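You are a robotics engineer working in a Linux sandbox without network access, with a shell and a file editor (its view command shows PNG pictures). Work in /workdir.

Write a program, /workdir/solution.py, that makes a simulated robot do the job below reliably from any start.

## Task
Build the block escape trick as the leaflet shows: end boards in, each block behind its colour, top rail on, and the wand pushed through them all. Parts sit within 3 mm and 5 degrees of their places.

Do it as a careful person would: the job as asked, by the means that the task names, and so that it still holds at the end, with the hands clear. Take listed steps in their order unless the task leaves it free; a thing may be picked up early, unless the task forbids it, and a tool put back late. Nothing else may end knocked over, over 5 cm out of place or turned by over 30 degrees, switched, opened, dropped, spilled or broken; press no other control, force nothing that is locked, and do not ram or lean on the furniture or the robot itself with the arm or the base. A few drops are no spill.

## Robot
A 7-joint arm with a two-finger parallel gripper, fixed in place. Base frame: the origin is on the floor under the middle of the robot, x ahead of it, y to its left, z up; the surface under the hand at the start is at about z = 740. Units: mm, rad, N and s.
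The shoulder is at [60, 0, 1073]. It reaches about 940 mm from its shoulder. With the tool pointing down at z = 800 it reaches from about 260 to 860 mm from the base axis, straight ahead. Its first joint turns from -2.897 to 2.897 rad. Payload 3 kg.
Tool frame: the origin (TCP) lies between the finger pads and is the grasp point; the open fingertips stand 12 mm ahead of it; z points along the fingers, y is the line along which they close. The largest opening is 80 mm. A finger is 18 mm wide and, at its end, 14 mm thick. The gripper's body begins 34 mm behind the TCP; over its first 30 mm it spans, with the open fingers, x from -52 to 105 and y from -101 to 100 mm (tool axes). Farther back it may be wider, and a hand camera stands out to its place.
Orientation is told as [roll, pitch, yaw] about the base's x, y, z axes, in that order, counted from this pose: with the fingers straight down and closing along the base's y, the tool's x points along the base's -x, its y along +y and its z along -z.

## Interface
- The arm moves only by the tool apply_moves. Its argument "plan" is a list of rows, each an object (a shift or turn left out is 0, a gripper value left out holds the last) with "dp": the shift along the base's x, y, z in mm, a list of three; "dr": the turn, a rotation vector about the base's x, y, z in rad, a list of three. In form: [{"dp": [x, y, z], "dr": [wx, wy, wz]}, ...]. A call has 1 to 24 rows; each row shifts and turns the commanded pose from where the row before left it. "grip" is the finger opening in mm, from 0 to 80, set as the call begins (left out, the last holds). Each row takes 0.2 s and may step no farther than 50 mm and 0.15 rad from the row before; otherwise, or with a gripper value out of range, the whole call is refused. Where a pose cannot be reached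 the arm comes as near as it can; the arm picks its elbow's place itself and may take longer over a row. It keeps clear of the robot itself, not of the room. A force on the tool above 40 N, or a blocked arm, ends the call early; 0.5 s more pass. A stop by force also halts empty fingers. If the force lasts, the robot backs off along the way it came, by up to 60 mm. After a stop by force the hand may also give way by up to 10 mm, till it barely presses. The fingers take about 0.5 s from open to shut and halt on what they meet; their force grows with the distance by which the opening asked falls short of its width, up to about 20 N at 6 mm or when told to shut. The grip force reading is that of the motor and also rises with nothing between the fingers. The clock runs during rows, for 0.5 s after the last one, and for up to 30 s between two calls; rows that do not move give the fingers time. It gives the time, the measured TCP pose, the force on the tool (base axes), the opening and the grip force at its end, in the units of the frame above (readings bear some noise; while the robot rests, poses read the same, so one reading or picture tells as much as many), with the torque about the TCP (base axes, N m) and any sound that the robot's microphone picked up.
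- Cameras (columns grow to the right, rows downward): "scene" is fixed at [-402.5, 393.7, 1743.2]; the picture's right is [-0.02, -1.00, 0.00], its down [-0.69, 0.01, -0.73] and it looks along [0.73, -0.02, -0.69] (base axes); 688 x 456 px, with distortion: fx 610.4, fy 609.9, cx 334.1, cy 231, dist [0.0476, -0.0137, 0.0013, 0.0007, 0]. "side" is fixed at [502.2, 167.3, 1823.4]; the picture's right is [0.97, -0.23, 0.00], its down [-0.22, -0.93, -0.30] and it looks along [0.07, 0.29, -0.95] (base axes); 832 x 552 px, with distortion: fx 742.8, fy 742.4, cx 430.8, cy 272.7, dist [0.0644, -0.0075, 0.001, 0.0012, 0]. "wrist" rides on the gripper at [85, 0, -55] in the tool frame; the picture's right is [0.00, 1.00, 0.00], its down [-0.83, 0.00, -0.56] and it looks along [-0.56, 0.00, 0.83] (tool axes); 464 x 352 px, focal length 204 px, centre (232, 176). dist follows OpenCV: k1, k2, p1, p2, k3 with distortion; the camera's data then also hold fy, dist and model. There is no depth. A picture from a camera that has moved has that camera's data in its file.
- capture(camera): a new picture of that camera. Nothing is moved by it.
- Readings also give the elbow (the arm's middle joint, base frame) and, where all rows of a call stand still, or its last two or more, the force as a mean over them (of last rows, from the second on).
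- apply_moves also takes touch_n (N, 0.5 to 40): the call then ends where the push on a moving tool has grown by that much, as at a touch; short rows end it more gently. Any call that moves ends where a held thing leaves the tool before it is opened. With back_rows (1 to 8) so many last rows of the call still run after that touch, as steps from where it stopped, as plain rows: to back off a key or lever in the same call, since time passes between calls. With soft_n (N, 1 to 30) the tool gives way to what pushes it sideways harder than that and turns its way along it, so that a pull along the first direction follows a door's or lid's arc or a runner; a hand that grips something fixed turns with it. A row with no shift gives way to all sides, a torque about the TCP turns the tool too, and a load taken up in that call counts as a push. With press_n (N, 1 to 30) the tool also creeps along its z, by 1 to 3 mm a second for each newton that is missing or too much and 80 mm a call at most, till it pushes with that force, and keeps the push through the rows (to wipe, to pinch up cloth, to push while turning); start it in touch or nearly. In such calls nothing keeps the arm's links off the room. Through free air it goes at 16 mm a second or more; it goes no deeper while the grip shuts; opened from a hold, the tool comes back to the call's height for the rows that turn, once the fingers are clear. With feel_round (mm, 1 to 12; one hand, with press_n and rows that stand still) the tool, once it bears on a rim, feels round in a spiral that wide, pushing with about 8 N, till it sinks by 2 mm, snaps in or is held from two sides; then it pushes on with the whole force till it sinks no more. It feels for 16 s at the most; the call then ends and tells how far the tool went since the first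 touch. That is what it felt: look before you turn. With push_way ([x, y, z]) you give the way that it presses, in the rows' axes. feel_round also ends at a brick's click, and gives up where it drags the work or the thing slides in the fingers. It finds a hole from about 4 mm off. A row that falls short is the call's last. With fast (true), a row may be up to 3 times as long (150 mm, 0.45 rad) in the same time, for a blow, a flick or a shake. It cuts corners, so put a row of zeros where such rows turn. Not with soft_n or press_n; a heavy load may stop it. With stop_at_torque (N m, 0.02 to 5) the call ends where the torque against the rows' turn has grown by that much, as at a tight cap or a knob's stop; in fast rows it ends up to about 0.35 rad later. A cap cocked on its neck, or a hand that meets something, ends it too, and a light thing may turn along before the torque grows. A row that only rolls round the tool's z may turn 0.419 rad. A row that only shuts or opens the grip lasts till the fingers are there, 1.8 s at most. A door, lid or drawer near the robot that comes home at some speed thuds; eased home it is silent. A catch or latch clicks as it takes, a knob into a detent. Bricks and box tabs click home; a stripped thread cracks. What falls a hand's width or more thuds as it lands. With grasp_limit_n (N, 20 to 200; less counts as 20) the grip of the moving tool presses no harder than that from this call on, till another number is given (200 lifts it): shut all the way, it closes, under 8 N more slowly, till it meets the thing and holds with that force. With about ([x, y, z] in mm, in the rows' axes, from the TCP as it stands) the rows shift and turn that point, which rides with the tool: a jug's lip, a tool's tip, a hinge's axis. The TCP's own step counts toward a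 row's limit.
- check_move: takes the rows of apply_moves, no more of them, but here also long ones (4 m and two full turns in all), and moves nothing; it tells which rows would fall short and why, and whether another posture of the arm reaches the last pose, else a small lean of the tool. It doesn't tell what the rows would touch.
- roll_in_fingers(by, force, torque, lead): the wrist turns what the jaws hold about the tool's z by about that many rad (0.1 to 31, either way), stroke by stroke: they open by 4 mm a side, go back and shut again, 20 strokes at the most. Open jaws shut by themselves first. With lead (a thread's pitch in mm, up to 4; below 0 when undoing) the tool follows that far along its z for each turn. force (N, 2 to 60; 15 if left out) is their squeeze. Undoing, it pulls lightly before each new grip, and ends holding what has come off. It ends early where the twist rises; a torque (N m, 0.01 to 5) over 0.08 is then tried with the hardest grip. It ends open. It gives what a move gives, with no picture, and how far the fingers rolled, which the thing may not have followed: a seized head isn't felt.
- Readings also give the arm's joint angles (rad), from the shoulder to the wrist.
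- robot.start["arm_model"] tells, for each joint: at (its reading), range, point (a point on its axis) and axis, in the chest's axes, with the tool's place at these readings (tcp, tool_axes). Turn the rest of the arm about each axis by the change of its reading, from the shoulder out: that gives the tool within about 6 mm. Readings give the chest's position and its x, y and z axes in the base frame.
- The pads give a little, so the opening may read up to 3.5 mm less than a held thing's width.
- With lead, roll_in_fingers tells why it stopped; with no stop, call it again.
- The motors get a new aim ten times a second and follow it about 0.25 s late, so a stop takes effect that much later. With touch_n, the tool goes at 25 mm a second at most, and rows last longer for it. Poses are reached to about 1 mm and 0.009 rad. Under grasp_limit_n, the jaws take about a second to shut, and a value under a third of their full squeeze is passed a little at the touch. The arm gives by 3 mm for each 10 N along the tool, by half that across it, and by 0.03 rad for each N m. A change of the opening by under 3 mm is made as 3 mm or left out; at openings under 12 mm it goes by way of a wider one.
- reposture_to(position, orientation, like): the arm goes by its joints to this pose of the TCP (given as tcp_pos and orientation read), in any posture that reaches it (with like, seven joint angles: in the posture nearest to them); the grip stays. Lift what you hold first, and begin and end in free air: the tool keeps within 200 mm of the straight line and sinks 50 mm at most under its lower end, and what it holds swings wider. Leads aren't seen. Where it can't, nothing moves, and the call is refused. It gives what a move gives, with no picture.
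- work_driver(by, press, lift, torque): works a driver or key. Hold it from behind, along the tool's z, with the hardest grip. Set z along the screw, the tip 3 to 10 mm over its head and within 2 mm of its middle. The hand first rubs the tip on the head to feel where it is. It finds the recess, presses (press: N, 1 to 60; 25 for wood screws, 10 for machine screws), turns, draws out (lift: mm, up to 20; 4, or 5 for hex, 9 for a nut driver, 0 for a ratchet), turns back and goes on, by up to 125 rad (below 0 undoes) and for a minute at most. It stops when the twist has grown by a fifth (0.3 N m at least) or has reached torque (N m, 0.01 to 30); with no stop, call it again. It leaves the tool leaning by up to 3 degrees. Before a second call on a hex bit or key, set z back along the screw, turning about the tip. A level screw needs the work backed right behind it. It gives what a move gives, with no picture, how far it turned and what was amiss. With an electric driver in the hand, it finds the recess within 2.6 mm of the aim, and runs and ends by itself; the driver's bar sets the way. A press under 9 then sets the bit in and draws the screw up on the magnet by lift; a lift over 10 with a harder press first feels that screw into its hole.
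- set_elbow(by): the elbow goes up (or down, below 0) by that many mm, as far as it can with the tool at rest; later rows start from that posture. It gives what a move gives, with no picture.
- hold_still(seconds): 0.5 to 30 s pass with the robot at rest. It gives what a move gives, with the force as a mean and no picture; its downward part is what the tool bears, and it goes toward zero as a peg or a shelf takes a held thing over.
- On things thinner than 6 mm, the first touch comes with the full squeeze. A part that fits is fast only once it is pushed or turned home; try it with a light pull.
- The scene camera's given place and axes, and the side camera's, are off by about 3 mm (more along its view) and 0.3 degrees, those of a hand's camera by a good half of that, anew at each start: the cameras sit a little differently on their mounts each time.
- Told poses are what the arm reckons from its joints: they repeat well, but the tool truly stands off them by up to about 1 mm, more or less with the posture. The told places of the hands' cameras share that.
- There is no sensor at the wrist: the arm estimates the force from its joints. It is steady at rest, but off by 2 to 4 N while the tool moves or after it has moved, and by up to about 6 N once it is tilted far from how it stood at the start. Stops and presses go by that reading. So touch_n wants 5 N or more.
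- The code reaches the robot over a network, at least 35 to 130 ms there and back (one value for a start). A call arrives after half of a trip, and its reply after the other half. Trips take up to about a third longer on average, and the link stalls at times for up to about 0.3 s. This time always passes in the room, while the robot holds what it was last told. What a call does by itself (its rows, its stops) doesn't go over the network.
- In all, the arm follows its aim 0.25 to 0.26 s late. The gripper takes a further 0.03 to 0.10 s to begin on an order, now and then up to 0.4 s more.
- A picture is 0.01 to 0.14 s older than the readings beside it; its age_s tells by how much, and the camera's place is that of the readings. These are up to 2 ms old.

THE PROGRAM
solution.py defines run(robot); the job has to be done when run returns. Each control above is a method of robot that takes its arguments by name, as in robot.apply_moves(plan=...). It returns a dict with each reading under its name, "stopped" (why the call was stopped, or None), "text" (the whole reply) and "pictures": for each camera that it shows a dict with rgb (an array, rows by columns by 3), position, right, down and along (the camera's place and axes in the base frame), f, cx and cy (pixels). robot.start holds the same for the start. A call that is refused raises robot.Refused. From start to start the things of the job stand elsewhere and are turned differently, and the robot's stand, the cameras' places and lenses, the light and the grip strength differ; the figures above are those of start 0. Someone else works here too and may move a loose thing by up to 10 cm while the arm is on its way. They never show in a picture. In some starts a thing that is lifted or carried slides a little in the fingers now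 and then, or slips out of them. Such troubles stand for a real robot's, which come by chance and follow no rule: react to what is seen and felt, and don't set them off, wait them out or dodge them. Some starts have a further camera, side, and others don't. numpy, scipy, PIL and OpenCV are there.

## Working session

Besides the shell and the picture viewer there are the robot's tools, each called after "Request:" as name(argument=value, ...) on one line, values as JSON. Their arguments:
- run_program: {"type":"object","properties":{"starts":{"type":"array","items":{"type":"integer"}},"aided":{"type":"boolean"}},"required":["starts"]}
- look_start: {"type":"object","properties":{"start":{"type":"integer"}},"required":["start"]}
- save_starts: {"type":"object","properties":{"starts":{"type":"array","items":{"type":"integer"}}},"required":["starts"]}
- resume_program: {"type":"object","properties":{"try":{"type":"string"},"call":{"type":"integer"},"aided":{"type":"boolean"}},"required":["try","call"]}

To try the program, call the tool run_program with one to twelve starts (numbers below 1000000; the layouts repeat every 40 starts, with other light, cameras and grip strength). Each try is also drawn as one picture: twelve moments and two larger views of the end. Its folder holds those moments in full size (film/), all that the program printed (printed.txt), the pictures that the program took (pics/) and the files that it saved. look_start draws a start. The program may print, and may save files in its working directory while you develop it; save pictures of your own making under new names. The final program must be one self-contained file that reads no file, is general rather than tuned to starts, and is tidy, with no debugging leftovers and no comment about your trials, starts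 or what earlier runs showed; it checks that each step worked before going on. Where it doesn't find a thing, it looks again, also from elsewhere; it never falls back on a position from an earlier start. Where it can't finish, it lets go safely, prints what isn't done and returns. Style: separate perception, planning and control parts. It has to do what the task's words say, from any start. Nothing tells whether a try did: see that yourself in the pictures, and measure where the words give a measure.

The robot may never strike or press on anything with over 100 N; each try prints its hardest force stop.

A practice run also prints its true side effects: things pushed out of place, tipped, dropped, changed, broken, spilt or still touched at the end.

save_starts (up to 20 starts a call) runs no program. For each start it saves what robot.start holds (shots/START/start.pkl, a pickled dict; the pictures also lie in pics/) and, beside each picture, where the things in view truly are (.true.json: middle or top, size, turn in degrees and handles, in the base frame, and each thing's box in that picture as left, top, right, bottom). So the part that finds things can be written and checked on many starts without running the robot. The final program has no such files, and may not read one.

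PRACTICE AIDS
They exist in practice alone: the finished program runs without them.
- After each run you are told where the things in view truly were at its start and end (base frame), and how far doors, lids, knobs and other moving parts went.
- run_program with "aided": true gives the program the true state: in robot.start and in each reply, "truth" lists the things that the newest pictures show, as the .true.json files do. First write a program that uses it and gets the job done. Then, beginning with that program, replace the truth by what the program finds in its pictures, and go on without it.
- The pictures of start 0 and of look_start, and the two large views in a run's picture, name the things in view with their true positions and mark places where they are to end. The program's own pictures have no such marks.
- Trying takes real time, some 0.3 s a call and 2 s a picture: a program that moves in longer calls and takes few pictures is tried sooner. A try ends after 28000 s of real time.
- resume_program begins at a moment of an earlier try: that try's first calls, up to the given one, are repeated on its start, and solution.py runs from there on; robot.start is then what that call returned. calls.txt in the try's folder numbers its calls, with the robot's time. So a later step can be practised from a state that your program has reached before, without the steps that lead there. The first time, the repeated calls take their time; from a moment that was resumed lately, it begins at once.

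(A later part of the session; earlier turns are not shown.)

```bash
cd /workdir && cat src/10_geometry.py src/15_shapes.py
```

```text
"""Builds the block escape trick: end boards, blocks, top rail, wand.

Geometry    poses, boxes, and the shapes of the parts and of the hand
Perception  finds things in pictures and fits their shapes to the edges seen
Planning    chooses grasps, places, viewpoints and paths that are clear and within reach
Control     moves the arm, and runs and checks the steps of the job

Lengths are in mm, angles in rad; a pose is a 4 x 4 matrix in the base frame.
"""
import contextlib
import functools
import itertools

import cv2
import numpy as np
from scipy.spatial.transform import Rotation


# ======================================================================================
# Geometry
# ======================================================================================

X, Y, Z = np.eye(3)
DEG = np.pi / 180
TABLE = 740.0


def unit(v):
    return v / np.maximum(np.linalg.norm(v, axis=-1, keepdims=True), 1e-9)


def wrap(angle, period=2 * np.pi):
    return (angle + period / 2) % period - period / 2


def shift(x=0.0, y=0.0, z=0.0):
    pose = np.eye(4)
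    pose[:3, 3] = x, y, z
    return pose


def turn(rotation_vector):
    pose = np.eye(4)
    pose[:3, :3] = cv2.Rodrigues(np.asarray(rotation_vector, float))[0]
    return pose


def upright(x, y, z, yaw):
    return shift(x, y, z) @ turn(Z * yaw)


def frame(x_axis, y_axis, z_axis, origin):
    pose = np.eye(4)
    pose[:3] = np.column_stack([x_axis, y_axis, z_axis, origin])
    return pose


def inverse(pose):
    return np.linalg.inv(pose)


def carry(pose, points):
    return np.asarray(points, float) @ pose[:3, :3].T + pose[:3, 3]


def yaw_of(pose):
    return np.arctan2(pose[1, 0], pose[0, 0])


def difference(start, end):
    """The shift and the rotation vector, in base axes, that lead from one pose to another."""
    return end[:3, 3] - start[:3, 3], Rotation.from_matrix(end[:3, :3] @ start[:3, :3].T).as_rotvec()


def displaced(pose, move, spin):
    """The pose, shifted and turned about its own origin."""
    result = turn(spin) @ pose
    result[:3, 3] = pose[:3, 3] + move
    return result


def apart(a, b):
    """The distance and the angle between two poses."""
    move, spin = difference(a, b)
    return np.linalg.norm(move), np.linalg.norm(spin)


class Boxes:
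    """A set of oriented boxes."""

    def __init__(self, poses=(), halves=()):
        self.poses = np.reshape(poses, (-1, 4, 4)).astype(float)
        self.halves = np.reshape(halves, (-1, 3)).astype(float)

    @staticmethod
    def spanning(*spans):
        """Boxes given as (x0, x1, y0, y1, z0, z1)."""
        spans = np.reshape(spans, (-1, 3, 2))
        return Boxes([shift(*s.mean(1)) for s in spans], np.ptp(spans, axis=2) / 2)

    @staticmethod
    def rod(x0, x1, radius):
        """A round bar along x, as an octagon."""
        slab = Boxes.spanning((x0, x1, -radius, radius, -0.4 * radius, 0.4 * radius))
        return sum((slab.at(turn(X * k * np.pi / 4)) for k in range(4)), Boxes())

    def __add__(self, other):
        return Boxes(np.concatenate([self.poses, other.poses]), np.concatenate([self.halves, other.halves]))

    def at(self, pose):
        return Boxes(pose @ self.poses, self.halves)

    def grown(self, margin):
        return Boxes(self.poses, np.maximum(self.halves + margin, 0.01))

    def corners(self):
        signs = np.array(list(itertools.product((-1, 1), repeat=3)))
        local = signs * self.halves[:, None]
        return (local @ self.poses[:, :3, :3].transpose(0, 2, 1) + self.poses[:, None, :3, 3]).reshape(-1, 3)

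    def hide(self, points, eye):
        """Which of the points cannot be seen from the eye."""
        axes, centres = self.poses[:, :3, :3], self.poses[:, None, :3, 3]
        origin, ray = (points - centres) @ axes, (eye - points) @ axes
        ray[np.abs(ray) < 1e-9] = 1e-9
        a, b = (-self.halves[:, None] - origin) / ray, (self.halves[:, None] - origin) / ray
        enter, leave = np.minimum(a, b).max(2), np.maximum(a, b).min(2)
        return ((enter < leave) & (leave > 0) & (enter < 1)).any(0)

    def clearance(self, poses, others, far=30.0):
        """For these boxes at each of the poses, the gap to the others, up to far."""
        poses = np.reshape(poses, (-1, 4, 4))
        result = np.full(len(poses), far, np.float32)
        into_others = inverse(others.poses)[:, :3].astype(np.float32)
        own_halves, other_halves = self.halves.T.astype(np.float32), others.halves.T.astype(np.float32)
        reach = np.linalg.norm(own_halves, axis=0)[:, None] + np.float32(far)
        for first in range(0, len(poses), 400):
            mine = (poses[first:first + 400, None] @ self.poses).astype(np.float32)
            offsets = np.array([mine[..., 3] @ into_others[:, axis].T for axis in range(3)])
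            outside = np.maximum(np.abs(offsets) - other_halves[:, None, None], 0)
            n, m, k = np.nonzero((outside * outside).sum(0) < reach ** 2)
            axes = np.ascontiguousarray((into_others[k, :, :3] @ mine[n, m, :3, :3]).T)
            np.minimum.at(result, first + n, separation(axes, offsets[:, n, m, k], own_halves[:, m], other_halves[:, k]))
        return result


def separation(axes, offset, a, b):
    """The widest gap along any separating axis between boxes of halves a, given in the frames of boxes of halves b."""
    size, one, two = np.abs(axes), [1, 2, 0], [2, 0, 1]
    along_a = np.abs((axes * offset).sum(1)) - a - (size * b).sum(1)
    along_b = np.abs(offset) - b - (size * a[:, None]).sum(0)
    across = (np.abs(offset[two] * axes[:, one] - offset[one] * axes[:, two]) - b[one] * size[:, two] - b[two] * size[:, one]
              - a[one, None] * size[two] - a[two, None] * size[one] - 0.01) / np.sqrt(np.maximum(1 - axes * axes, 1e-6))
    return np.maximum(np.maximum(along_a, along_b).max(0), across.max((0, 1)))


# The hand, in the tool frame.
TOOL_DOWN = np.diag([-1.0, 1.0, -1.0, 1.0])
CAMERA_TILT = np.arcsin(0.563)
CAMERA_MOUNT = frame(Y, [-np.cos(CAMERA_TILT), 0, -np.sin(CAMERA_TILT)],
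                     [-np.sin(CAMERA_TILT), 0, np.cos(CAMERA_TILT)], [85, 0, -55])
PALM = Boxes.spanning((-28, 28, -101, 101, -100, -36))
HAND_BODY = (PALM + Boxes.spanning((-52, 0, -40, 40, -100, -44), (28, 80, -15, 15, -110, -66),
                                   (-55, 55, -55, 55, -290, -100))
             + Boxes.spanning((-22, 22, -14, 14, -34, -5)).at(CAMERA_MOUNT))
MAX_GAP = 80.0


def fingers(gap, wider=0.0):
    """The fingers at an opening, or all the room that they take between it and a wider one."""
    g, h = gap / 2, (gap + wider) / 2
    one = Boxes.spanning((-9, 9, g, h + 14, -9, 12), (-10.5, 10.5, g + 2, h + 20, -19, -9),
                         (-10.5, 10.5, g + 5, h + 27, -36, -19))
    return one + one.at(turn(Z * np.pi))


def tool_pose(position, yaw, pitch=0.0, roll=0.0):
    """A pose of the tool; a pitch above 0 raises the camera's side."""
    return shift(*position) @ turn(Z * yaw) @ turn(Y * pitch) @ turn(X * roll) @ TOOL_DOWN
# What a camera sees of a thing is told by samples: points on its edges, and spots of known colour.
# A sample has a worth where just one of its two faces is seen (outline), and one where both are (crease).
SAMPLE = np.dtype([('point', 'f4', 3), ('tangent', 'f4', 3), ('face', 'f4', 3), ('other', 'f4', 3),
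                   ('radius', 'f4'), ('outline', 'f4'), ('crease', 'f4')])


def samples(points, tangent, face, other, radius=0.0, outline=1.0, crease=0.5):
    result = np.zeros(len(points), SAMPLE)
    result['point'] = points - radius * (np.asarray(face) + other)
    for key, value in zip(SAMPLE.names[1:], (tangent, face, other, radius, outline, crease)):
        result[key] = value
    return result


def line(start, end, step, *faces, **kind):
    count = max(2, round(np.linalg.norm(end - start) / step))
    shares = (np.arange(count)[:, None] + 0.7) / (count + 0.4)
    return samples(start + shares * (end - start), unit(end - start), *faces, **kind)


def ring(centre, face, radius, count, rounding=0.0):
    """A circle on a face or, with a rounding, the end of a rod."""
    angles = (np.arange(count)[:, None] + 0.5) * 2 * np.pi / count
    out = np.cos(angles) * Y + np.sin(angles) * np.cross(face, Y)
    return samples(centre + radius * out, np.cross(face, out), face, out if rounding else face, rounding,
                   crease=0.0 if rounding else 1.0)


def rectangle(length, width, x=0.0):
    return np.array([(-1, -1), (1, -1), (1, 1), (-1, 1)]) * (length / 2, width / 2) + (x, 0)


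def sides(polygon):
    """The sides of a polygon as (start, end, normal); the normals point out if it runs anticlockwise."""
    corners = np.column_stack([polygon, np.zeros(len(polygon))])
    return [(a, b, np.cross(unit(b - a), Z)) for a, b in zip(corners, np.roll(corners, -1, 0))]


def rim(polygon, z, step, face=Z, **kind):
    return np.concatenate([line(a + Z * z, b + Z * z, step, face, out, **kind) for a, b, out in sides(polygon)])


def border(polygon, z, step, face=Z):
    """A rim that counts only while its face is seen."""
    return np.concatenate([line(a + Z * z, b + Z * z, step, face, face, crease=1.0) for a, b, _ in sides(polygon)])


def prism(polygon, height, step, radius=1.0):
    walls = sides(polygon)
    edges = [rim(polygon, way * height / 2, step, way * Z, radius=radius) for way in (-1, 1)]
    for (_, corner, out), (_, _, next_out) in zip(walls, walls[1:] + walls[:1]):
        convex = float(np.cross(out, next_out)[2] > 0)
        edges.append(line(corner - Z * height / 2, corner + Z * height / 2, step, out, next_out,
                          radius=radius * convex, outline=convex))
    return np.concatenate(edges)


def spots(xs, ys, zs, face=Z, worth=1.0):
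    return samples(np.array(list(itertools.product(xs, ys, zs)), float), 0, face, face, crease=worth)


def halo(edges, distance):
    """Spots just outside the outline, where the thing's own colour speaks against it."""
    points = edges['point'] + distance * (edges['face'] + edges['other'])
    return samples(points, 0, edges['face'], edges['other'], outline=-1.0, crease=0.0)


def placed(group, pose):
    group = group.copy()
    group['point'] = carry(pose, group['point'])
    for key in ('tangent', 'face', 'other'):
        group[key] = group[key] @ pose[:3, :3].T
    return group


class Shape:
    """A kind of thing.

    solids bound it; edges and colours are its samples, and telling weighs the colours against the edges.
    It looks the same after half a turn about each of the flips, and lies still when turned by one of the rests.
    It is searched for on a grid of that step, and counts as seen from the least rating on.
    """

    def __init__(self, solids, edges, colours, step, least, flips=(Z,), rests=(0 * Z,), telling=0.5):
        self.solids, self.step, self.least = solids, step, least
        self.edges = np.concatenate(edges)
        self.colours = {name: np.concatenate(groups) for name, groups in colours.items()}
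        self.colour_worth = telling * len(self.edges) / sum(map(len, self.colours.values()))
        self.symmetries = [np.eye(4)] + [turn(axis * np.pi) for axis in flips]
        self.rests = [shift(z=-solids.at(turn(r)).corners()[:, 2].min()) @ turn(r) for r in rests]
        self.radius = np.linalg.norm(solids.corners(), axis=1).max()
        self.lookalikes = [np.eye(4)]

    def nearest(self, pose, other):
        """Of the poses that symmetry makes the same as this one, that which is turned most like the other."""
        return max((pose @ symmetry for symmetry in self.symmetries), key=lambda p: np.sum(p[:3, :3] * other[:3, :3]))

    def distance(self, pose, other):
        return apart(self.nearest(pose, other), other)


def joined(members, step, least):
    """One shape made of several, given with their poses, less the samples that are hidden from most sides."""
    solids = sum((shape.solids.at(pose) for shape, pose in members), Boxes())
    eyes = [300 * np.array([np.cos(side), np.sin(side), 1.3]) for side in np.arange(8) * np.pi / 4]

    def exposed(group, pose):
        group = placed(group, pose)
        return group[np.mean([solids.grown(-0.6).hide(group['point'], eye) for eye in eyes], axis=0) < 0.7]

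    colours = {}
    for shape, pose in members:
        for colour, group in shape.colours.items():
            colours.setdefault(colour, []).append(exposed(group, pose))
    return Shape(solids, [exposed(shape.edges, pose) for shape, pose in members], colours, step, least, flips=(), telling=1.0)


QUARTER = np.pi / 2
CUBE, BORE = 32.0, 16.0
POCKET_X = (np.arange(6) - 2.5) * 36
SLOT_X, DOT_Y, PLINTH_TOP = 117.5, -33.0, 15.0
BOARD_HOLE_Z, SHOULDER_Z = -4.5, 14.5
WAND_END, WAND_RADIUS, WAND_BAND = 147.0, 6.0, 112.0

# How high the parts sit in the plinth's frame.
BLOCK_Z, BOARD_Z = PLINTH_TOP + 11, PLINTH_TOP + 16
RAIL_Z, WAND_Z = BOARD_Z + SHOULDER_Z + 6.2, BLOCK_Z - 1.5


def block_shape(colour):
    edges = prism(rectangle(CUBE, CUBE), CUBE, 4)
    faces = [placed(spots((-10, 10), (-10, 10), [CUBE / 2]), turn(r * QUARTER)) for r in (0 * X, X, 2 * X, -X, Y, -Y)]
    shape = Shape(Boxes([shift()], [CUBE / 2] * 3),
                  [edges] + [ring(way * X * CUBE / 2, way * X, BORE / 2, 16) for way in (-1, 1)],
                  {colour: faces + [halo(prism(rectangle(CUBE, CUBE), CUBE, 16), 6)]}, step=8, least=0.22,
                  flips=(X, Y, Z), rests=(0 * Z, Y * QUARTER), telling=2.5)
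    shape.symmetries += [symmetry @ turn(X * QUARTER) for symmetry in shape.symmetries]
    shape.lookalikes += [turn(Y * QUARTER), turn(Z * QUARTER)]
    return shape


def board_shape():
    half = [(22, -28.5), (22, SHOULDER_Z), (10, SHOULDER_Z), (10, 28.5)]
    edges = placed(prism(np.array(half + [(-y, z) for y, z in half[::-1]]), 12, 4, 1.4), frame(Y, Z, X, (0, 0, 0)))
    faces = [spots([0], (-16, 16), [SHOULDER_Z]), spots([0], (-5, 5), [28.5])]
    for way in (-1, 1):
        faces += [spots([6 * way], (-15, 15), (-20, -5, 9), way * X), spots([6 * way], [0], [20], way * X),
                  spots([0], [22 * way], (-18, -4, 9), way * Y)]
    return Shape(Boxes.spanning((-6, 6, -22, 22, -28.5, SHOULDER_Z), (-6, 6, -10, 10, SHOULDER_Z, 28.5)),
                 [edges] + [ring(way * X * 6 + Z * BOARD_HOLE_Z, way * X, BORE / 2, 16) for way in (-1, 1)],
                 {'oak': faces}, step=5, least=0.15, rests=(0 * Z, Y * QUARTER, X * QUARTER), telling=0.3)


def rail_shape():
    edges = prism(rectangle(268, 38), 12, 7)
    mortises = [border(rectangle(14, 22, x), way * 6, 3, way * Z) for x in (-SLOT_X, SLOT_X) for way in (-1, 1)]
    along = np.linspace(-100, 100, 8)
    faces = [spots(along, (-10, 10), [6 * way], way * Z) for way in (-1, 1)]
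    faces += [spots(along, [19 * way], [0], way * Y) for way in (-1, 1)]
    return Shape(Boxes.spanning((-134, 134, -19, 19, -6, 6)), [edges] + mortises,
                 {'teak': faces + [halo(edges[3::8], 7)]}, step=8, least=0.3, flips=(X, Y, Z), rests=(0 * Z, X * QUARTER))


def wand_shape():
    r = WAND_RADIUS
    edges = [line(r * (a + b) - X * (WAND_END - r), r * (a + b) + X * (WAND_END - r), 6, a, b, radius=r, crease=0.0)
             for a in (Y, -Y) for b in (Z, -Z)]
    for way in (-1, 1):
        band = ring(way * X * WAND_BAND, X, r, 16)
        band['face'] = band['other'] = unit(band['point'] * (0, 1, 1))
        edges += [band, ring(way * X * WAND_END, way * X, r, 16, rounding=4.7)]

    def core(xs, ys=(0,), worth=1.0):
        return [spots(xs, ys, [0], way * Z, worth) for way in (-1, 1)]

    tips = (-140, -130, -120, 120, 130, 140)
    colours = {'black': core(np.linspace(-100, 100, 16)), 'white': core(tips, worth=3) + core(tips[1::3], (-16, 16), -2)}
    shape = Shape(Boxes.rod(-WAND_END, WAND_END, r), edges, colours, step=7, least=0.22)
    shape.symmetries = [flip @ turn(X * roll * DEG) for flip in shape.symmetries for roll in range(0, 360, 10)]
    return shape


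def plinth_shape():
    top = rim(rectangle(274, 94), PLINTH_TOP, 10, radius=1.6)
    edges = [top, rim(rectangle(214.6, 34.6)[::-1], PLINTH_TOP, 9, radius=1.0)]
    edges += [rim(rectangle(14.6, 46.6, x)[::-1], PLINTH_TOP, 5, radius=1.0) for x in (-SLOT_X, SLOT_X)]
    edges += [ring(np.array([x, DOT_Y, PLINTH_TOP + 0.2]), Z, 7.9, 14) for x in POCKET_X]
    wood = [spots(np.linspace(-125, 125, 8), [33], [PLINTH_TOP]), spots((-122, 122), [-35], [PLINTH_TOP]),
            spots(POCKET_X, [0], [PLINTH_TOP]), halo(top[2::5], 14)]
    return Shape(Boxes.spanning((-140, 140, -50, 50, -15, PLINTH_TOP)), edges,
                 {'walnut': wood, 'vivid': [spots(POCKET_X, [DOT_Y], [PLINTH_TOP], worth=3.0)]},
                 step=16, least=0.3, flips=())


def tray_shape(length, width, felt, *fittings):
    """A shallow tray; its origin is on the table."""
    x, y, wall, height = length / 2, width / 2, 6, 12.5
    solids = Boxes.spanning((-x, x, -y, y, 0, 6), (-x, wall - x, -y, y, 0, height), (x - wall, x, -y, y, 0, height),
                            (-x, x, -y, wall - y, 0, height), (-x, x, y - wall, y, 0, height), *fittings)
    outer = rim(rectangle(length, width), height, 12)
    floor = spots(np.linspace(18 - x, x - 18, 6), np.linspace(15 - y, y - 15, 5), [6])
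    return Shape(solids, [outer, border(rectangle(length - 2 * wall, width - 2 * wall), height, 12)],
                 {felt: [floor, halo(outer[1::4], 8)]}, step=20, least=0.25)


def basket_shape():
    """The washing basket with its load; its origin is on the table."""
    outer = rim(rectangle(300, 230), 85, 14)
    outer = outer[(np.abs(outer['point'][:, :2]) < (125, 90)).any(1)]
    lip = halo(outer[::2], -5)
    return Shape(Boxes.spanning((-150, 150, -115, 115, 0, 85), (-130, 130, -95, 95, 85, 148)), [outer],
                 {'grey': [samples(lip['point'] + 5 * Z, 0, Z, Z, crease=1.0), halo(outer[1::3], 12)],
                  'red': [spots((-50, 0, 50), (-35, 35), [70])]}, step=30, least=0.35)


def leaflet_shape():
    """The leaflet on its stand; its origin is on the table, under the middle of its lower edge."""
    sheet = turn(X * 63 * DEG) @ shift(y=148.5)
    outer = rim(rectangle(420, 297), 0, 16)
    paper = [spots(np.linspace(-195, 195, 7), np.linspace(-135, 135, 6), [0]), halo(outer[2::4], 18)]
    return Shape(Boxes.spanning((-210, 210, -148.5, 148.5, -3, 0)).at(sheet) + Boxes.spanning((-210, 210, 70, 193, 0, 135)),
                 [placed(outer, sheet)], {'white': [placed(group, sheet) for group in paper]}, step=40, least=0.4, flips=())


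BLOCKS = {colour: block_shape(colour) for colour in ('yellow', 'red', 'green', 'blue', 'orange', 'purple')}
BOARD, RAIL, WAND, PLINTH = board_shape(), rail_shape(), wand_shape(), plinth_shape()
BLOCK_TRAY = tray_shape(220, 215, 'grey')
WAND_TRAY = tray_shape(320, 115, 'baize', (-91, -79, -45, 45, 6, 16), (79, 91, -45, 45, 6, 16))
BASKET, LEAFLET = basket_shape(), leaflet_shape()
```

```bash
cd /workdir && cat src/20_perception.py
```

```text
# ======================================================================================
# Perception
# ======================================================================================

LINEAR = ((np.arange(256) / 255) ** 2.2).astype(np.float32)
DARKEST = 0.004
OAK = np.array([1.48, 1.0, 0.49], np.float32)

# Colour in white light; how much white glare may add to it; its spread; its least and greatest log brightness.
PALETTE = {
    'yellow': ((1.0, 0.7, 0.025), 0.1, 0.04, -3, 9),
    'red': ((1.0, 0.048, 0.06), 0.3, 0.045, -4, 9),
    'green': ((0.11, 1.0, 0.27), 0.25, 0.045, -4.3, 9),
    'blue': ((0.033, 0.17, 1.0), 0.4, 0.05, -4, 9),
    'orange': ((1.0, 0.23, 0.018), 0.12, 0.035, -3.5, 9),
    'purple': ((0.41, 0.15, 1.0), 0.5, 0.045, -3.5, 9),
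    'oak': ((1.0, 0.625, 0.26), 0.25, 0.035, -2.5, 9),
    'teak': ((1.0, 0.49, 0.15), 0.05, 0.03, -2.5, 0.7),
    'walnut': ((1.0, 0.46, 0.26), 2.5, 0.035, -3.5, -0.5),
    'baize': ((0.25, 1.0, 0.67), 1.5, 0.05, -9, -1.4),
    'black': ((1.0, 1.0, 1.0), 0.0, 0.05, -9, -1.3),
    'grey': ((1.0, 0.92, 0.75), 9.0, 0.03, -1.8, 9),
    'white': ((1.0, 0.95, 0.86), 9.0, 0.035, -0.3, 9),
}


def pick(image, pixels, outside=cv2.BORDER_REPLICATE):
    """The values of an image at these pixels, which have any shape (..., 2)."""
    flat = np.asarray(pixels, np.float32).reshape(-1, 2)
    padded = np.concatenate([flat, np.zeros((1024 - len(flat) % 1024, 2), np.float32)]).reshape(-1, 1024, 2)
    values = cv2.remap(image, padded, None, cv2.INTER_LINEAR, borderMode=outside)
    return values.reshape((-1,) + image.shape[2:])[:len(flat)].reshape(pixels.shape[:-1] + image.shape[2:])


def blurred(image, sigma):
    return cv2.GaussianBlur(image, (0, 0), sigma)


def chroma(light):
    """Hue and saturation as a point of a plane that has white at its origin."""
    roots = np.sqrt(np.asarray(light, np.float32))
    return roots / roots.sum(-1, keepdims=True) @ np.array([[0.866, 0.5], [-0.866, 0.5], [0, -1]], np.float32)


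def hue_chart(colour):
    """How well each cell of the chroma plane suits a colour, with glare on it or warmed by light from the table."""
    light, glare, spread = PALETTE[colour][:3]
    warmths = np.linspace(0, 0.8, 5) if colour in BLOCKS else [0]
    shades = chroma([(np.array(light) + white) * OAK ** warmth
                     for warmth in warmths for white in glare * np.linspace(0, 1, 16) ** 2])
    cells = np.stack(np.meshgrid(*[np.arange(2 * CHART) / CHART - 1] * 2), -1)
    miss = np.min([((cells - shade) ** 2).sum(2) for shade in shades], axis=0)
    return np.exp(-0.5 * miss / spread ** 2).astype(np.float32)


CHART = 80
CHARTS = {colour: hue_chart(colour) for colour in PALETTE}


def colour_cast(views):
    """The colour of the light, from the table, which is the commonest warm colour in the pictures."""
    light = np.concatenate([view.light[20:220:3, 100:360:3].reshape(-1, 3) for view in views]) + 0.1 * DARKEST
    warmth = np.log(light[:, 1] / light[:, 2])
    table = light[warmth > np.percentile(warmth, 85) - 0.3]
    return np.median(table / table[:, 1:2], axis=0) / OAK


class View:
    """A picture of the hand's camera, with the places of the camera and of the hand with what it holds."""

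    def __init__(self, picture, tool, gap, mount, cast=1.0, held=Boxes()):
        axes = np.column_stack([picture[key] for key in ('right', 'down', 'along')])
        self.told = frame(*Rotation.from_matrix(axes).as_matrix().T, picture['position'])
        self.pose = self.told @ mount
        self.tool, self.cast = tool, cast
        self.focal = picture['f']
        self.centre = np.array([picture['cx'], picture['cy']]) - 0.5
        self.light = LINEAR[picture['rgb']]
        self.size = np.array(self.light.shape[1::-1])
        self.hand = (fingers(gap) + PALM + held).at(tool)
        self.free = self.beside_hand()
        self.level = np.median(self.light[self.free > 0].mean(1))

    @property
    def eye(self):
        return self.pose[:3, 3]

    def pixels(self, seen):
        """The pixels of points that are given in the camera's frame."""
        return seen[..., :2] * (self.focal / np.maximum(seen[..., 2:], 1)) + self.centre.astype(seen.dtype)

    def project(self, points):
        return self.pixels(carry(inverse(self.pose), points))

    def frames(self, pixels, margin=3):
        return ((pixels > margin) & (pixels < self.size - 1 - margin)).all(-1)

    def beside_hand(self):
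        free = np.ones(self.light.shape[:2], np.float32)
        for corners in self.project(self.hand.grown(1.0).corners()).reshape(-1, 8, 2):
            cv2.fillConvexPoly(free, cv2.convexHull(np.round(corners).astype(np.int32)), 0)
        return free

    def hues(self):
        """For each pixel, its cell in the hue charts and its log brightness."""
        light = blurred(self.light, 0.8) / np.float32(self.cast * self.level) + 0.01
        return (chroma(light) + 1) * CHART, np.log(light.mean(2))

    def likeness(self, colour):
        """How well each pixel has that colour, from 0 to 1."""
        if colour == 'vivid':
            return np.max([self.likeness(name) for name in BLOCKS], axis=0)
        cells, brightness = self.hues()
        beyond = brightness - np.clip(brightness, *PALETTE[colour][3:])
        return pick(CHARTS[colour], cells) * np.exp(-0.5 * (beyond / 0.3) ** 2)

    def evidence(self, colour, sigma):
        """A blurred map of a colour or, without one, of the edges' doubled angle; then whether it is in sight."""
        return self.layers(colour, 2 ** (round(2 * np.log2(np.clip(sigma, 0.7, 16))) / 2))

    @functools.lru_cache(maxsize=30)
    def layers(self, colour, sigma):
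        if colour:
            layers = [blurred(self.likeness(colour), sigma)]
        else:
            smooth = np.log(blurred(self.light, sigma) + DARKEST)
            dx, dy = (cv2.Sobel(smooth, -1, k, 1 - k, scale=(sigma + 0.5) / 8) for k in (1, 0))
            xx, xy, yy = ((first * second) @ np.ones(3, np.float32) for first, second in ((dx, dx), (dx, dy), (dy, dy)))
            layers = [layer / (xx + yy + 0.15 ** 2) for layer in (yy - xx, -2 * xy)]
        return cv2.merge([layer * self.free for layer in layers] + [self.free])


def worth_of(group, eyes):
    """The worth of the samples as seen from these eyes, which are given in the same frame."""
    a, b = (eyes @ group[key].T - (group['point'] * group[key]).sum(1) for key in ('face', 'other'))
    squareness = np.minimum(a, b) / np.linalg.norm(eyes, axis=1, keepdims=True)
    return np.clip(4 * squareness - 0.6, 0, 1) * group['crease'] + (a * b < 0) * group['outline']


def rate(shape, poses, views, blur, thin=1, blockers=Boxes()):
    """For each pose: how much the pictures speak for the shape there, and the worth of the samples in sight."""
    gain, sight = np.zeros((2, len(poses)))
    for view in views:
        seen = (inverse(view.pose) @ poses).astype(np.float32)
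        depth = seen[:, 2, 3]
        margin = -shape.radius * view.focal / np.maximum(depth, 1)[:, None]
        chosen = np.nonzero((depth > 0) & view.frames(view.pixels(seen[:, :3, 3]), margin))[0]
        for part in np.array_split(chosen, len(chosen) // 1500 + 1) if len(chosen) else ():
            axes, centres = seen[part, :3, :3], seen[part, None, :3, 3]
            eyes = -(centres @ axes)[:, 0]
            sigma = blur * view.focal / max(np.median(depth[chosen]), 60)
            for colour, group in [(None, shape.edges[::thin]), *shape.colours.items()]:
                points = group['point'] @ axes.transpose(0, 2, 1) + centres
                worth = worth_of(group, eyes) * ~blockers.hide(carry(poses[0], group['point']), view.eye)
                if colour:
                    found = pick(view.evidence(colour, 0.7 * sigma), view.pixels(points), cv2.BORDER_CONSTANT)
                    value = found[..., 0] - (0.7 if colour == 'oak' else 0.35) * (worth > 0) * found[..., 1]
                    worth = worth * shape.colour_worth
                else:
                    run = group['tangent'] @ axes.transpose(0, 2, 1)
                    u, v = (run[..., k] * points[..., 2] - points[..., k] * run[..., 2] for k in (0, 1))
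                    size = u * u + v * v + 1e-6
                    out = group['radius'][:, None] * unit(group['face'] + group['other']) @ axes.transpose(0, 2, 1)
                    found = pick(view.evidence(None, sigma), view.pixels(points + out), cv2.BORDER_CONSTANT)
                    value = ((u * u - v * v) * found[..., 0] + 2 * u * v * found[..., 1]) / size - 0.2 * found[..., 2]
                    worth = worth * thin
                gain[part] += (worth * value).sum(1)
                sight[part] += (np.maximum(worth, 0) * found[..., -1]).sum(1)
    return gain, sight


def spun(poses, moves, angles, axis=Z):
    """Each pose with each pair of a shift and a turn about its own origin, as an array (poses, pairs, 4, 4)."""
    result = np.repeat(poses[:, None], len(moves), axis=1)
    result[..., :3, :3] = Rotation.from_rotvec(np.outer(angles, axis)).as_matrix() @ result[..., :3, :3]
    result[..., :3, 3] += moves
    return result


def resting_poses(shape, places, step, rests):
    """Ways for the shape to lie on the table at these places, turned in steps that move its corners by about step."""
    poses = []
    for rest in rests:
        halves = shape.distance(rest, turn(Z * np.pi) @ rest)[1] < 0.1
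        period = np.pi if halves else 2 * np.pi
        angles = np.linspace(0, period, int(period * max(shape.radius / step, 3)) + 1, endpoint=False)
        moves = np.column_stack([places, np.full(len(places), TABLE)])
        poses.append(spun(spun(rest[None], np.zeros((len(angles), 3)), angles)[0], moves, np.zeros(len(moves))))
    return np.concatenate([p.reshape(-1, 4, 4) for p in poses])


def disc(centre, radius, step):
    grid = np.mgrid[-radius:radius + 0.1:step, -radius:radius + 0.1:step].reshape(2, -1).T
    return grid[np.linalg.norm(grid, axis=1) <= radius + 0.1] + centre[:2]


class Ground:
    """The height of the table, or of what stands on it, at each place."""
    CELL, EXTENT = 2.0, 1200.0

    def __init__(self, boxes=Boxes()):
        self.heights = np.full([int(2 * self.EXTENT / self.CELL)] * 2, TABLE, np.float32)
        for corners in sorted(boxes.corners().reshape(-1, 8, 3), key=lambda c: c[:, 2].max()):
            cv2.fillConvexPoly(self.heights, cv2.convexHull(self.cells(corners)), corners[:, 2].max())

    def cells(self, points):
        return np.clip(np.round((points[..., :2] + self.EXTENT) / self.CELL), 0, len(self.heights) - 1).astype(np.int32)

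    def settle(self, shape, poses):
        """The poses, raised or lowered till the shape lies on the ground; long things bridge the gaps."""
        reach = max(shape.solids.halves[0, 0] - 20, 0)
        cells = self.cells(poses[..., None, :3, 3] + np.arange(-reach, reach + 1, 9)[:, None] * poses[..., None, :3, 0])
        below = (poses[..., 2, :3] @ shape.solids.corners().T).min(-1)
        poses[..., 2, 3] = self.heights[cells[..., 1], cells[..., 0]].max(-1) - below
        return poses


def distinct(shape, poses, gain, count, spacing):
    """The best of the poses, none of them near a better one."""
    order, best = np.argsort(-gain)[:6000], []
    while len(order) and len(best) < count:
        best.append(poses[order[0]])
        change = poses[order] - best[-1]
        unlike = np.abs(change[:, :3, 3]).max(1) + shape.radius * np.abs(change[:, :3, :3]).max((1, 2))
        order = order[unlike > spacing]
    return np.array(best)


def search(shape, poses, step, views, ground=None, axes=np.eye(3), blockers=Boxes()):
    """The best few of these poses, each improved by ever finer steps in the plane of the first two axes."""
    gain, _ = rate(shape, poses, views, 0.5 * step, 1 + len(shape.edges) // 70, blockers)
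    count = np.clip(len(poses) // 200, 8, 600)
    best = distinct(shape, poses, gain, count, 2 * step)
    moves = np.array(list(itertools.product((0, -1, 1), repeat=3)), float)
    while step > 0.7:
        step, count = 0.7 * step, max(count // 2, 5)
        tried = spun(best, step * moves[:, :2] @ axes[:, :2].T, step * moves[:, 2] / shape.radius, axes[:, 2])
        if ground:
            ground.settle(shape, tried)
        gain = rate(shape, tried.reshape(-1, 4, 4), views, 0.5 * step, 2, blockers)[0].reshape(len(best), -1)
        best = distinct(shape, tried[range(len(best)), gain.argmax(1)], gain.max(1), count, 4)
    return best


class Contour:
    """The edges that a shape at a pose shows in a view, and the edges of the picture near them."""

    def __init__(self, shape, pose, view, blockers, reach):
        edges = placed(shape.edges, pose)
        ray = unit(view.eye - edges['point'])
        facing = np.stack([(ray * edges[key]).sum(1) for key in ('face', 'other')])
        both = facing.min(0) > 0.03
        worth = np.where(both, edges['crease'], edges['outline']) * (facing.max(0) > 0.1)
        out = edges['face'] + edges['other']
        across = unit(np.cross(ray, edges['tangent']))
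        across *= np.where((across * out).sum(1, keepdims=True) < 0, -1, 1)
        points = edges['point'] + edges['radius'][:, None] * np.where(both[:, None], unit(out), across)
        pixels = view.project(points)
        tangents = view.project(points + edges['tangent']) - pixels
        distance = np.linalg.norm(points - view.eye, axis=1)
        keep = (worth > 0) & view.frames(pixels) & (np.linalg.norm(tangents, axis=1) * distance > 0.25 * view.focal)
        keep &= ~(blockers + view.hand.grown(0.7)).hide(points + ray * 1.5, view.eye)
        if len(shape.solids.poses) > 1:
            keep &= ~shape.solids.at(pose).grown(-0.6).hide(points, view.eye)
        self.view, self.index = view, np.nonzero(keep)[0]
        self.points, self.pixels, self.worth = points[keep], pixels[keep], worth[keep]
        self.tangents = unit(tangents[keep])
        self.normals = self.tangents @ np.array([[0, 1], [-1, 0]])
        self.offsets, self.strengths = self.steps_across(reach)

    def steps_across(self, reach):
        """How far from each sample the picture has steps of colour (in pixels), and how clear they are."""
        span = np.arange(-reach - 1.5, reach + 1.51, 0.5)
        grid = self.pixels[:, None] + span[:, None] * self.normals[:, None]
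        profile = sum(pick(self.view.light, grid + k * self.tangents[:, None]) for k in (-1.3, 0, 1.3)) / 3
        level = profile.mean(1, keepdims=True) + DARKEST
        slope = np.linalg.norm((profile[:, 4:] - profile[:, :-4] + profile[:, 3:-1] - profile[:, 1:-3]) / level, axis=2)
        before, peak, after = slope[:, :-2], slope[:, 1:-1], slope[:, 2:]
        offsets = span[3:-3] + np.clip(0.25 * (after - before) / np.maximum(2 * peak - before - after, 1e-6), -0.3, 0.3)
        return offsets, (peak >= before) * (peak > after) * peak ** 2 / (peak ** 2 + 0.6 ** 2)

    def slopes(self, origin):
        """How the samples move along their normals as the thing moves, and as the camera does."""
        axes = self.view.pose[:3, :3]
        seen = (self.points - self.view.eye) @ axes
        depthwise = -(self.normals * seen[:, :2]).sum(1) / seen[:, 2]
        own = np.column_stack([self.normals, depthwise]) * self.view.focal / seen[:, 2:]
        base = own @ axes.T
        return np.hstack([base, np.cross(self.points - origin, base), -own, -np.cross(seen, own)])


def slack(shifts, turns, axes=np.eye(3)):
    """The stiffness that holds a pose to within so many mm along, and degrees about, the axes."""
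    both = np.kron(np.eye(2), axes)
    return both @ np.diag(np.concatenate([shifts, np.multiply(turns, DEG)]) ** -2.0) @ both.T


RESTING = slack((10, 10, 1), (0.3, 0.3, 10))
ASKEW = slack((10, 10, 6), (15, 15, 10))
RIGID = slack([1e-3] * 3, [1e-4] * 3)


class Fit:
    """The pose of a shape that lays its edges on those of the pictures; the camera's mount may give too."""

    def __init__(self, shape, start, views, stiffness=RESTING, blockers=Boxes(), blur=2.0, mount=RIGID):
        self.pose, self.mount = start, np.zeros(6)
        prior = np.block([[stiffness, np.zeros((6, 6))], [np.zeros((6, 6)), mount]])
        for width in np.geomspace(blur, 0.6, 4 + round(blur)):
            contours = [Contour(shape, self.pose, view, blockers, np.ceil(2.5 * width + 0.5)) for view in views]
            slopes = np.concatenate([c.slopes(self.pose[:3, 3]) for c in contours])
            offsets, strengths, worth = (np.concatenate([getattr(c, key) for c in contours])
                                         for key in ('offsets', 'strengths', 'worth'))
            so_far = np.concatenate([*difference(start, self.pose), self.mount])
            step = np.zeros(12)
            for _ in range(5):
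                chance = strengths * np.exp(-0.5 * ((offsets - (slopes @ step)[:, None]) / width) ** 2)
                found = chance.sum(1)
                aims = (chance * offsets).sum(1) / (found + 1e-9)
                weights = worth * found / (found + 0.3) / max(width, 1.0) ** 2
                information = (slopes.T * weights) @ slopes + prior
                step = np.linalg.solve(information, slopes.T @ (weights * aims) - prior @ so_far)
            self.pose = displaced(self.pose, step[:3], step[3:6])
            self.mount += step[6:]
            for view in views:
                view.pose = view.pose @ shift(*step[6:9]) @ turn(step[9:])
        self.contours, self.misses, self.weights = contours, aims - slopes @ step, weights
        self.seen = worth.sum()
        self.match = (worth * np.minimum(found, 1)).sum() / max(self.seen, 1e-9)
        self.spread = np.sqrt(np.diag(np.linalg.inv(information)))[:6]
```

```bash
cd /workdir && cat src/25_scene.py
```

```text
SEATED = 2.5, 4 * DEG


class Sighting:
    """How much the views speak for a shape at a pose: in all (gain), and for each sample in sight (quality)."""

    def __init__(self, shape, pose, views, blockers, match=0.0):
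        (self.gain,), (self.sight,) = rate(shape, pose[None], views, 0.5, blockers=blockers)
        self.pose, self.match, self.quality = pose, match, self.gain / max(self.sight, 15)

    @staticmethod
    def of(shape, fit, views, blockers):
        """That of a fit or, if the views clearly bear it out better, that of one of its lookalikes."""
        match = fit.match if fit.seen > 15 else 0.0
        sightings = [Sighting(shape, fit.pose @ other, views, blockers, match) for other in shape.lookalikes]
        return max(sightings, key=lambda one: one.gain - 0.2 * one.sight + 2.0 * (one is sightings[0]))

    def beats(self, other, share, lead):
        return self.gain > other.gain + share * abs(other.gain) + lead


def workplace(step):
    """Places on a grid over all that lies ahead of the robot."""
    places = disc(np.zeros(2), 1050, step)
    return places[(np.linalg.norm(places, axis=1) > 400) & (np.abs(np.arctan2(*places.T[::-1]) - 0.5) < 1.5)]


class Thing:
    def __init__(self, name, shape):
        self.name, self.shape = name, shape
        self.pose = self.seat = self.whereabouts = None
        self.views, self.places = [], []

    def lose(self, whereabouts):
        self.pose, self.seat, self.views, self.whereabouts = None, None, [], whereabouts[:2].copy()


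class Scene:
    """What is known of the things on the table, and of the camera."""

    def __init__(self):
        self.plinth = Thing('plinth', PLINTH)
        self.block_tray, self.wand_tray = Thing('block tray', BLOCK_TRAY), Thing('wand tray', WAND_TRAY)
        self.basket, self.leaflet = Thing('basket', BASKET), Thing('leaflet', LEAFLET)
        self.boards = [Thing('end board', BOARD) for _ in range(2)]
        self.blocks = {colour: Thing(colour + ' block', shape) for colour, shape in BLOCKS.items()}
        self.rail, self.wand = Thing('top rail', RAIL), Thing('wand', WAND)
        self.furniture = [self.plinth, self.block_tray, self.wand_tray, self.basket, self.leaflet]
        self.parts = [*self.blocks.values(), *self.boards, self.rail, self.wand]
        self.mount, self.cast = np.eye(4), 1.0
        self.overview = []

    def solids(self, *without):
        things = [t for t in self.furniture + self.parts if t.pose is not None and t not in without]
        return sum((t.shape.solids.at(t.pose) for t in things), Boxes())

    def blockers(self, *things):
        return self.solids(*things, self.block_tray, self.wand_tray).grown(-0.3)

    def seated(self):
        return [part for part in self.parts if part.seat is not None]

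    def vacant(self, part):
        """Those of a part's places that no other part is in."""
        return [place for place in part.places if all(other.seat is not place for other in self.parts if other is not part)]

    def loose(self, *without):
        return [part for part in self.parts if part.seat is None and part.pose is not None and part not in without]

    def take_overview(self, views):
        self.overview, self.cast = views, colour_cast(views)
        for view in views:
            view.cast = self.cast

    def calibrate(self, views):
        """Finds how the camera truly sits on the hand, from views of the plinth from several sides."""
        pose = self.plinth.pose
        for group, blur, give in ((views + self.overview, 5, 2.5), (views, 2, 1.0)):
            level = upright(*pose[:2, 3], TABLE + PLINTH_TOP, yaw_of(pose))
            fit = Fit(PLINTH, level, group, slack((10, 10, 0.1), (0.05, 0.05, 3)), blur=blur,
                      mount=slack([give] * 3, [0.08 * give] * 3))
            pose = fit.pose
        self.mount = inverse(views[0].told) @ views[0].pose
        for view in self.overview:
            view.pose = view.told @ self.mount
        self.plinth.pose, self.plinth.views = fit.pose, views
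        return fit.match > 0.4

    def polish(self, thing, pose, views, blockers):
        """Fits a thing that is near this pose, level if it looks so."""
        shape = thing.shape
        best = Sighting.of(shape, Fit(shape, pose, views, RESTING, blockers, blur=2.5), views, blockers)
        if thing in self.parts:
            askew = Sighting.of(shape, Fit(shape, best.pose, views, ASKEW, blockers, blur=4), views, blockers)
            best = askew if askew.beats(best, 0.12, 3) else best
        return best

    def adopt(self, thing, poses, views, expected=False):
        """Takes the best of these poses for the thing's, if the views bear it out; a pose in its place counts for more."""
        blockers = self.blockers(thing)
        sightings = [self.polish(thing, pose, views, blockers) for pose in poses]
        best = max(sightings, key=lambda one: one.gain * (1.5 if self.seat_of(thing, one.pose) else 1.0))
        tests = best.quality > thing.shape.least, best.quality + best.match > (0.66 if thing in self.parts else 0.5)
        if not (any(tests) if expected else all(tests)):
            return False
        thing.pose, thing.views = best.pose, list(views)
        return True

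    def locate(self, thing, views, centre=None, radius=140):
        """Searches the views for a thing, round a centre or everywhere, and in its places on the plinth."""
        if thing is self.plinth and self.seated():
            return self.locate_assembly(views, centre, radius)
        shape = thing.shape
        places = workplace(shape.step) if centre is None else disc(centre, radius, shape.step)
        poses = resting_poses(shape, places, 1.4 * shape.step, shape.rests)
        if thing is self.leaflet:
            poses = poses[(unit(poses[:, :2, 3]) * poses[:, :2, 1]).sum(1) > 0.5]
        if thing in self.parts:
            ground = Ground(self.solids(thing, *self.loose()))
            found = search(shape, ground.settle(shape, poses), shape.step, views, ground)
            found = list(found[shape.solids.clearance(found, self.solids(thing)) > -7][:4])
        else:
            found = list(search(shape, poses, shape.step, views)[:3])
        seats = [place.pose for place in self.vacant(thing)]
        if seats:
            seats = map(self.in_holes, range(-264, 265, 6)) if thing is self.wand else seats
            blockers = self.blockers(thing)
            found.append(max(seats, key=lambda seat: Sighting(shape, seat, views, blockers).gain))
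        return bool(found) and self.adopt(thing, found, views)

    def nearby(self, shape, pose, views, blockers, axes=np.eye(3), step=3.0):
        """The best pose within a few steps of this one, in the plane of the first two axes."""
        moves = np.array(list(itertools.product((0, -1, 1, -2, 2, -3, 3), repeat=3))) * step
        angles = moves[:, 2] / shape.radius * 0.7
        poses = spun(pose[None], moves[:, :2] @ axes[:, :2].T, angles, axes[:, 2])[0]
        return search(shape, poses, step, views, axes=axes, blockers=blockers)[0]

    def track(self, thing, views):
        """Finds a thing again in new views; tells whether it still is about where it was, as far as they show."""
        before, earlier, blockers = thing.pose, thing.views[-2:], self.blockers(thing)
        if not self.adopt(thing, [before, self.nearby(thing.shape, before, views, blockers)], views, expected=True):
            return Sighting(thing.shape, before, views, blockers).sight < 20
        if earlier and np.linalg.norm(thing.pose[:3, 3] - before[:3, 3]) < 3:
            self.adopt(thing, [thing.pose], earlier + views, expected=True)
        return True

    def in_sight(self, thing, view):
        corners = thing.shape.solids.at(thing.pose).corners()
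        ahead = carry(inverse(view.pose), corners)[:, 2] > 0
        hidden = (self.blockers(thing) + view.hand).hide(corners + 2 * Z, view.eye)
        return np.mean(ahead & view.frames(view.project(corners)) & ~hidden) > 0.6

    def refresh(self, things, views):
        """Looks near by for those of the things that the views do not show where they are believed to be."""
        for thing in things:
            showing = [view for view in views if thing.pose is not None and self.in_sight(thing, view)]
            if not showing:
                continue
            shape, earlier, blockers = thing.shape, thing.views, self.blockers(thing)
            old = Sighting(shape, thing.pose, showing, blockers)
            if old.quality < 0.8 * shape.least and self.locate(thing, views, old.pose[:3, 3], 115):
                if Sighting(shape, thing.pose, views, blockers).gain < 1.5 * max(old.gain, 0) + 12:
                    thing.pose, thing.views = old.pose, earlier

    def assembly(self):
        """The plinth and the parts that are seated in it, as one shape."""
        members = [(thing.shape, inverse(self.plinth.pose) @ thing.pose) for thing in [self.plinth] + self.seated()]
        return joined(members, PLINTH.step, least=0.18)

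    def over_assembly(self, whole, pose):
        """What may hide the assembly at a pose: other things, and its own members."""
        return self.blockers(self.plinth, *self.seated()) + whole.solids.at(pose).grown(-0.6)

    def sight_assembly(self, whole, pose, views):
        return Sighting(whole, pose, views, self.over_assembly(whole, pose))

    def locate_assembly(self, views, centre, radius):
        whole, blockers = self.assembly(), self.blockers(self.plinth, *self.seated())
        poses = resting_poses(whole, disc(centre, radius, whole.step), 1.4 * whole.step, whole.rests)
        fits = (Fit(whole, pose, views, RESTING, blockers) for pose in [self.plinth.pose, *search(whole, poses, whole.step, views)[:2]])
        best = max((self.sight_assembly(whole, fit.pose, views) for fit in fits), key=lambda sighting: sighting.gain)
        if best.quality < whole.least or best.gain < 20:
            return False
        self.move_plinth(best.pose)
        return True

    def track_plinth(self, views):
        """Fits the plinth anew, for it may be nudged and the arm errs in each posture; tells whether it may be there."""
        whole, pose = self.assembly(), self.plinth.pose
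        fit = Fit(PLINTH, pose, views, slack((1, 1, 0.7), (0.1, 0.1, 0.15)), self.blockers(self.plinth))
        best = self.sight_assembly(whole, fit.pose if fit.match > 0.45 and apart(fit.pose, pose)[0] < 2.5 else pose, views)
        if best.sight > 30 and best.quality < 0.45:
            near = self.nearby(whole, pose, views, self.over_assembly(whole, pose), step=2.5)
            fit = Fit(whole, near, views, slack((2, 2, 0.7), (0.1, 0.1, 0.5)), self.blockers(self.plinth, *self.seated()))
            nudged = self.sight_assembly(whole, fit.pose, views)
            best = nudged if nudged.quality > 0.27 and nudged.beats(best, 0.25, 6) else best
        self.move_plinth(best.pose)
        return best.sight < 40 or best.quality > 0.2

    def move_plinth(self, pose):
        for part in self.seated():
            part.pose, part.views = pose @ inverse(self.plinth.pose) @ part.pose, []
        self.plinth.pose = pose

    def in_holes(self, offset):
        """The pose of the wand as it lies in the holes, so far off the middle."""
        return self.plinth.pose @ shift(offset, 0, WAND_Z)

    def wand_offset(self):
        return (inverse(self.plinth.pose) @ self.wand.pose)[0, 3]

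    def seat_of(self, part, pose):
        """The place that a part is in at this pose, if any; the wand has its place once its tip is in a hole."""
        if part is self.wand and part.places:
            axis = carry(inverse(self.in_holes(0)) @ pose, np.outer(np.linspace(-WAND_END, WAND_END, 50), X))
            inmost = axis[np.abs(axis[:, 0]).argmin()]
            inside = abs(inmost[0]) < SLOT_X and np.hypot(*inmost[1:]) < 7 and abs(unit(axis[-1] - axis[0])[0]) > 0.98
            return part.places[0] if inside else None
        return next((p for p in self.vacant(part) if np.less(part.shape.distance(pose, p.pose), SEATED).all()), None)

    def track_held(self, thing, view):
        """Finds how a thing sits between the fingers, where it may have slid or swung."""
        shape, axes, blockers = thing.shape, view.tool[:3, :3], self.blockers(thing)
        slid = self.nearby(shape, thing.pose, [view], blockers, axes[:, [2, 0, 1]], step=4.0)
        firm = Fit(shape, thing.pose, [view], slack((1, 0.3, 0.7), (0.5, 0.7, 0.2), axes), blockers)
        loose = Fit(shape, slid, [view], slack((3, 0.5, 3), (5, 4, 0.5), axes), blockers, blur=3)
        firm, loose = (Sighting.of(shape, fit, [view], blockers) for fit in (firm, loose))
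        best = loose if loose.beats(firm, 0.08, 2) else firm
        if best.quality + best.match < 0.5:
            return False
        thing.pose = best.pose
        return True

    def dot_colours(self):
        """The colours of the plinth's dots, from one end to the other."""
        dots = carry(self.plinth.pose, [(x, DOT_Y, PLINTH_TOP) for x in POCKET_X])
        votes = sum(np.array([pick(view.evidence(colour, 1), view.project(dots), cv2.BORDER_CONSTANT)[:, 0]
                              for colour in BLOCKS]) for view in self.plinth.views)
        order = max(itertools.permutations(range(6)), key=lambda rows: votes[rows, range(6)].sum())
        return [list(BLOCKS)[row] for row in order]

    def bare_table(self, places, radius):
        """Which of the places have bare table all round them in the overview."""
        points = np.insert(places[:, None] + disc(np.zeros(2), radius, radius / 2), 2, TABLE, axis=2)
        seen = sum(pick(view.evidence('oak', 3), view.project(points), cv2.BORDER_CONSTANT) for view in self.overview)
        return (seen[..., 0] > 0.4 * np.maximum(seen[..., 1], 0.5)).all(1)
```

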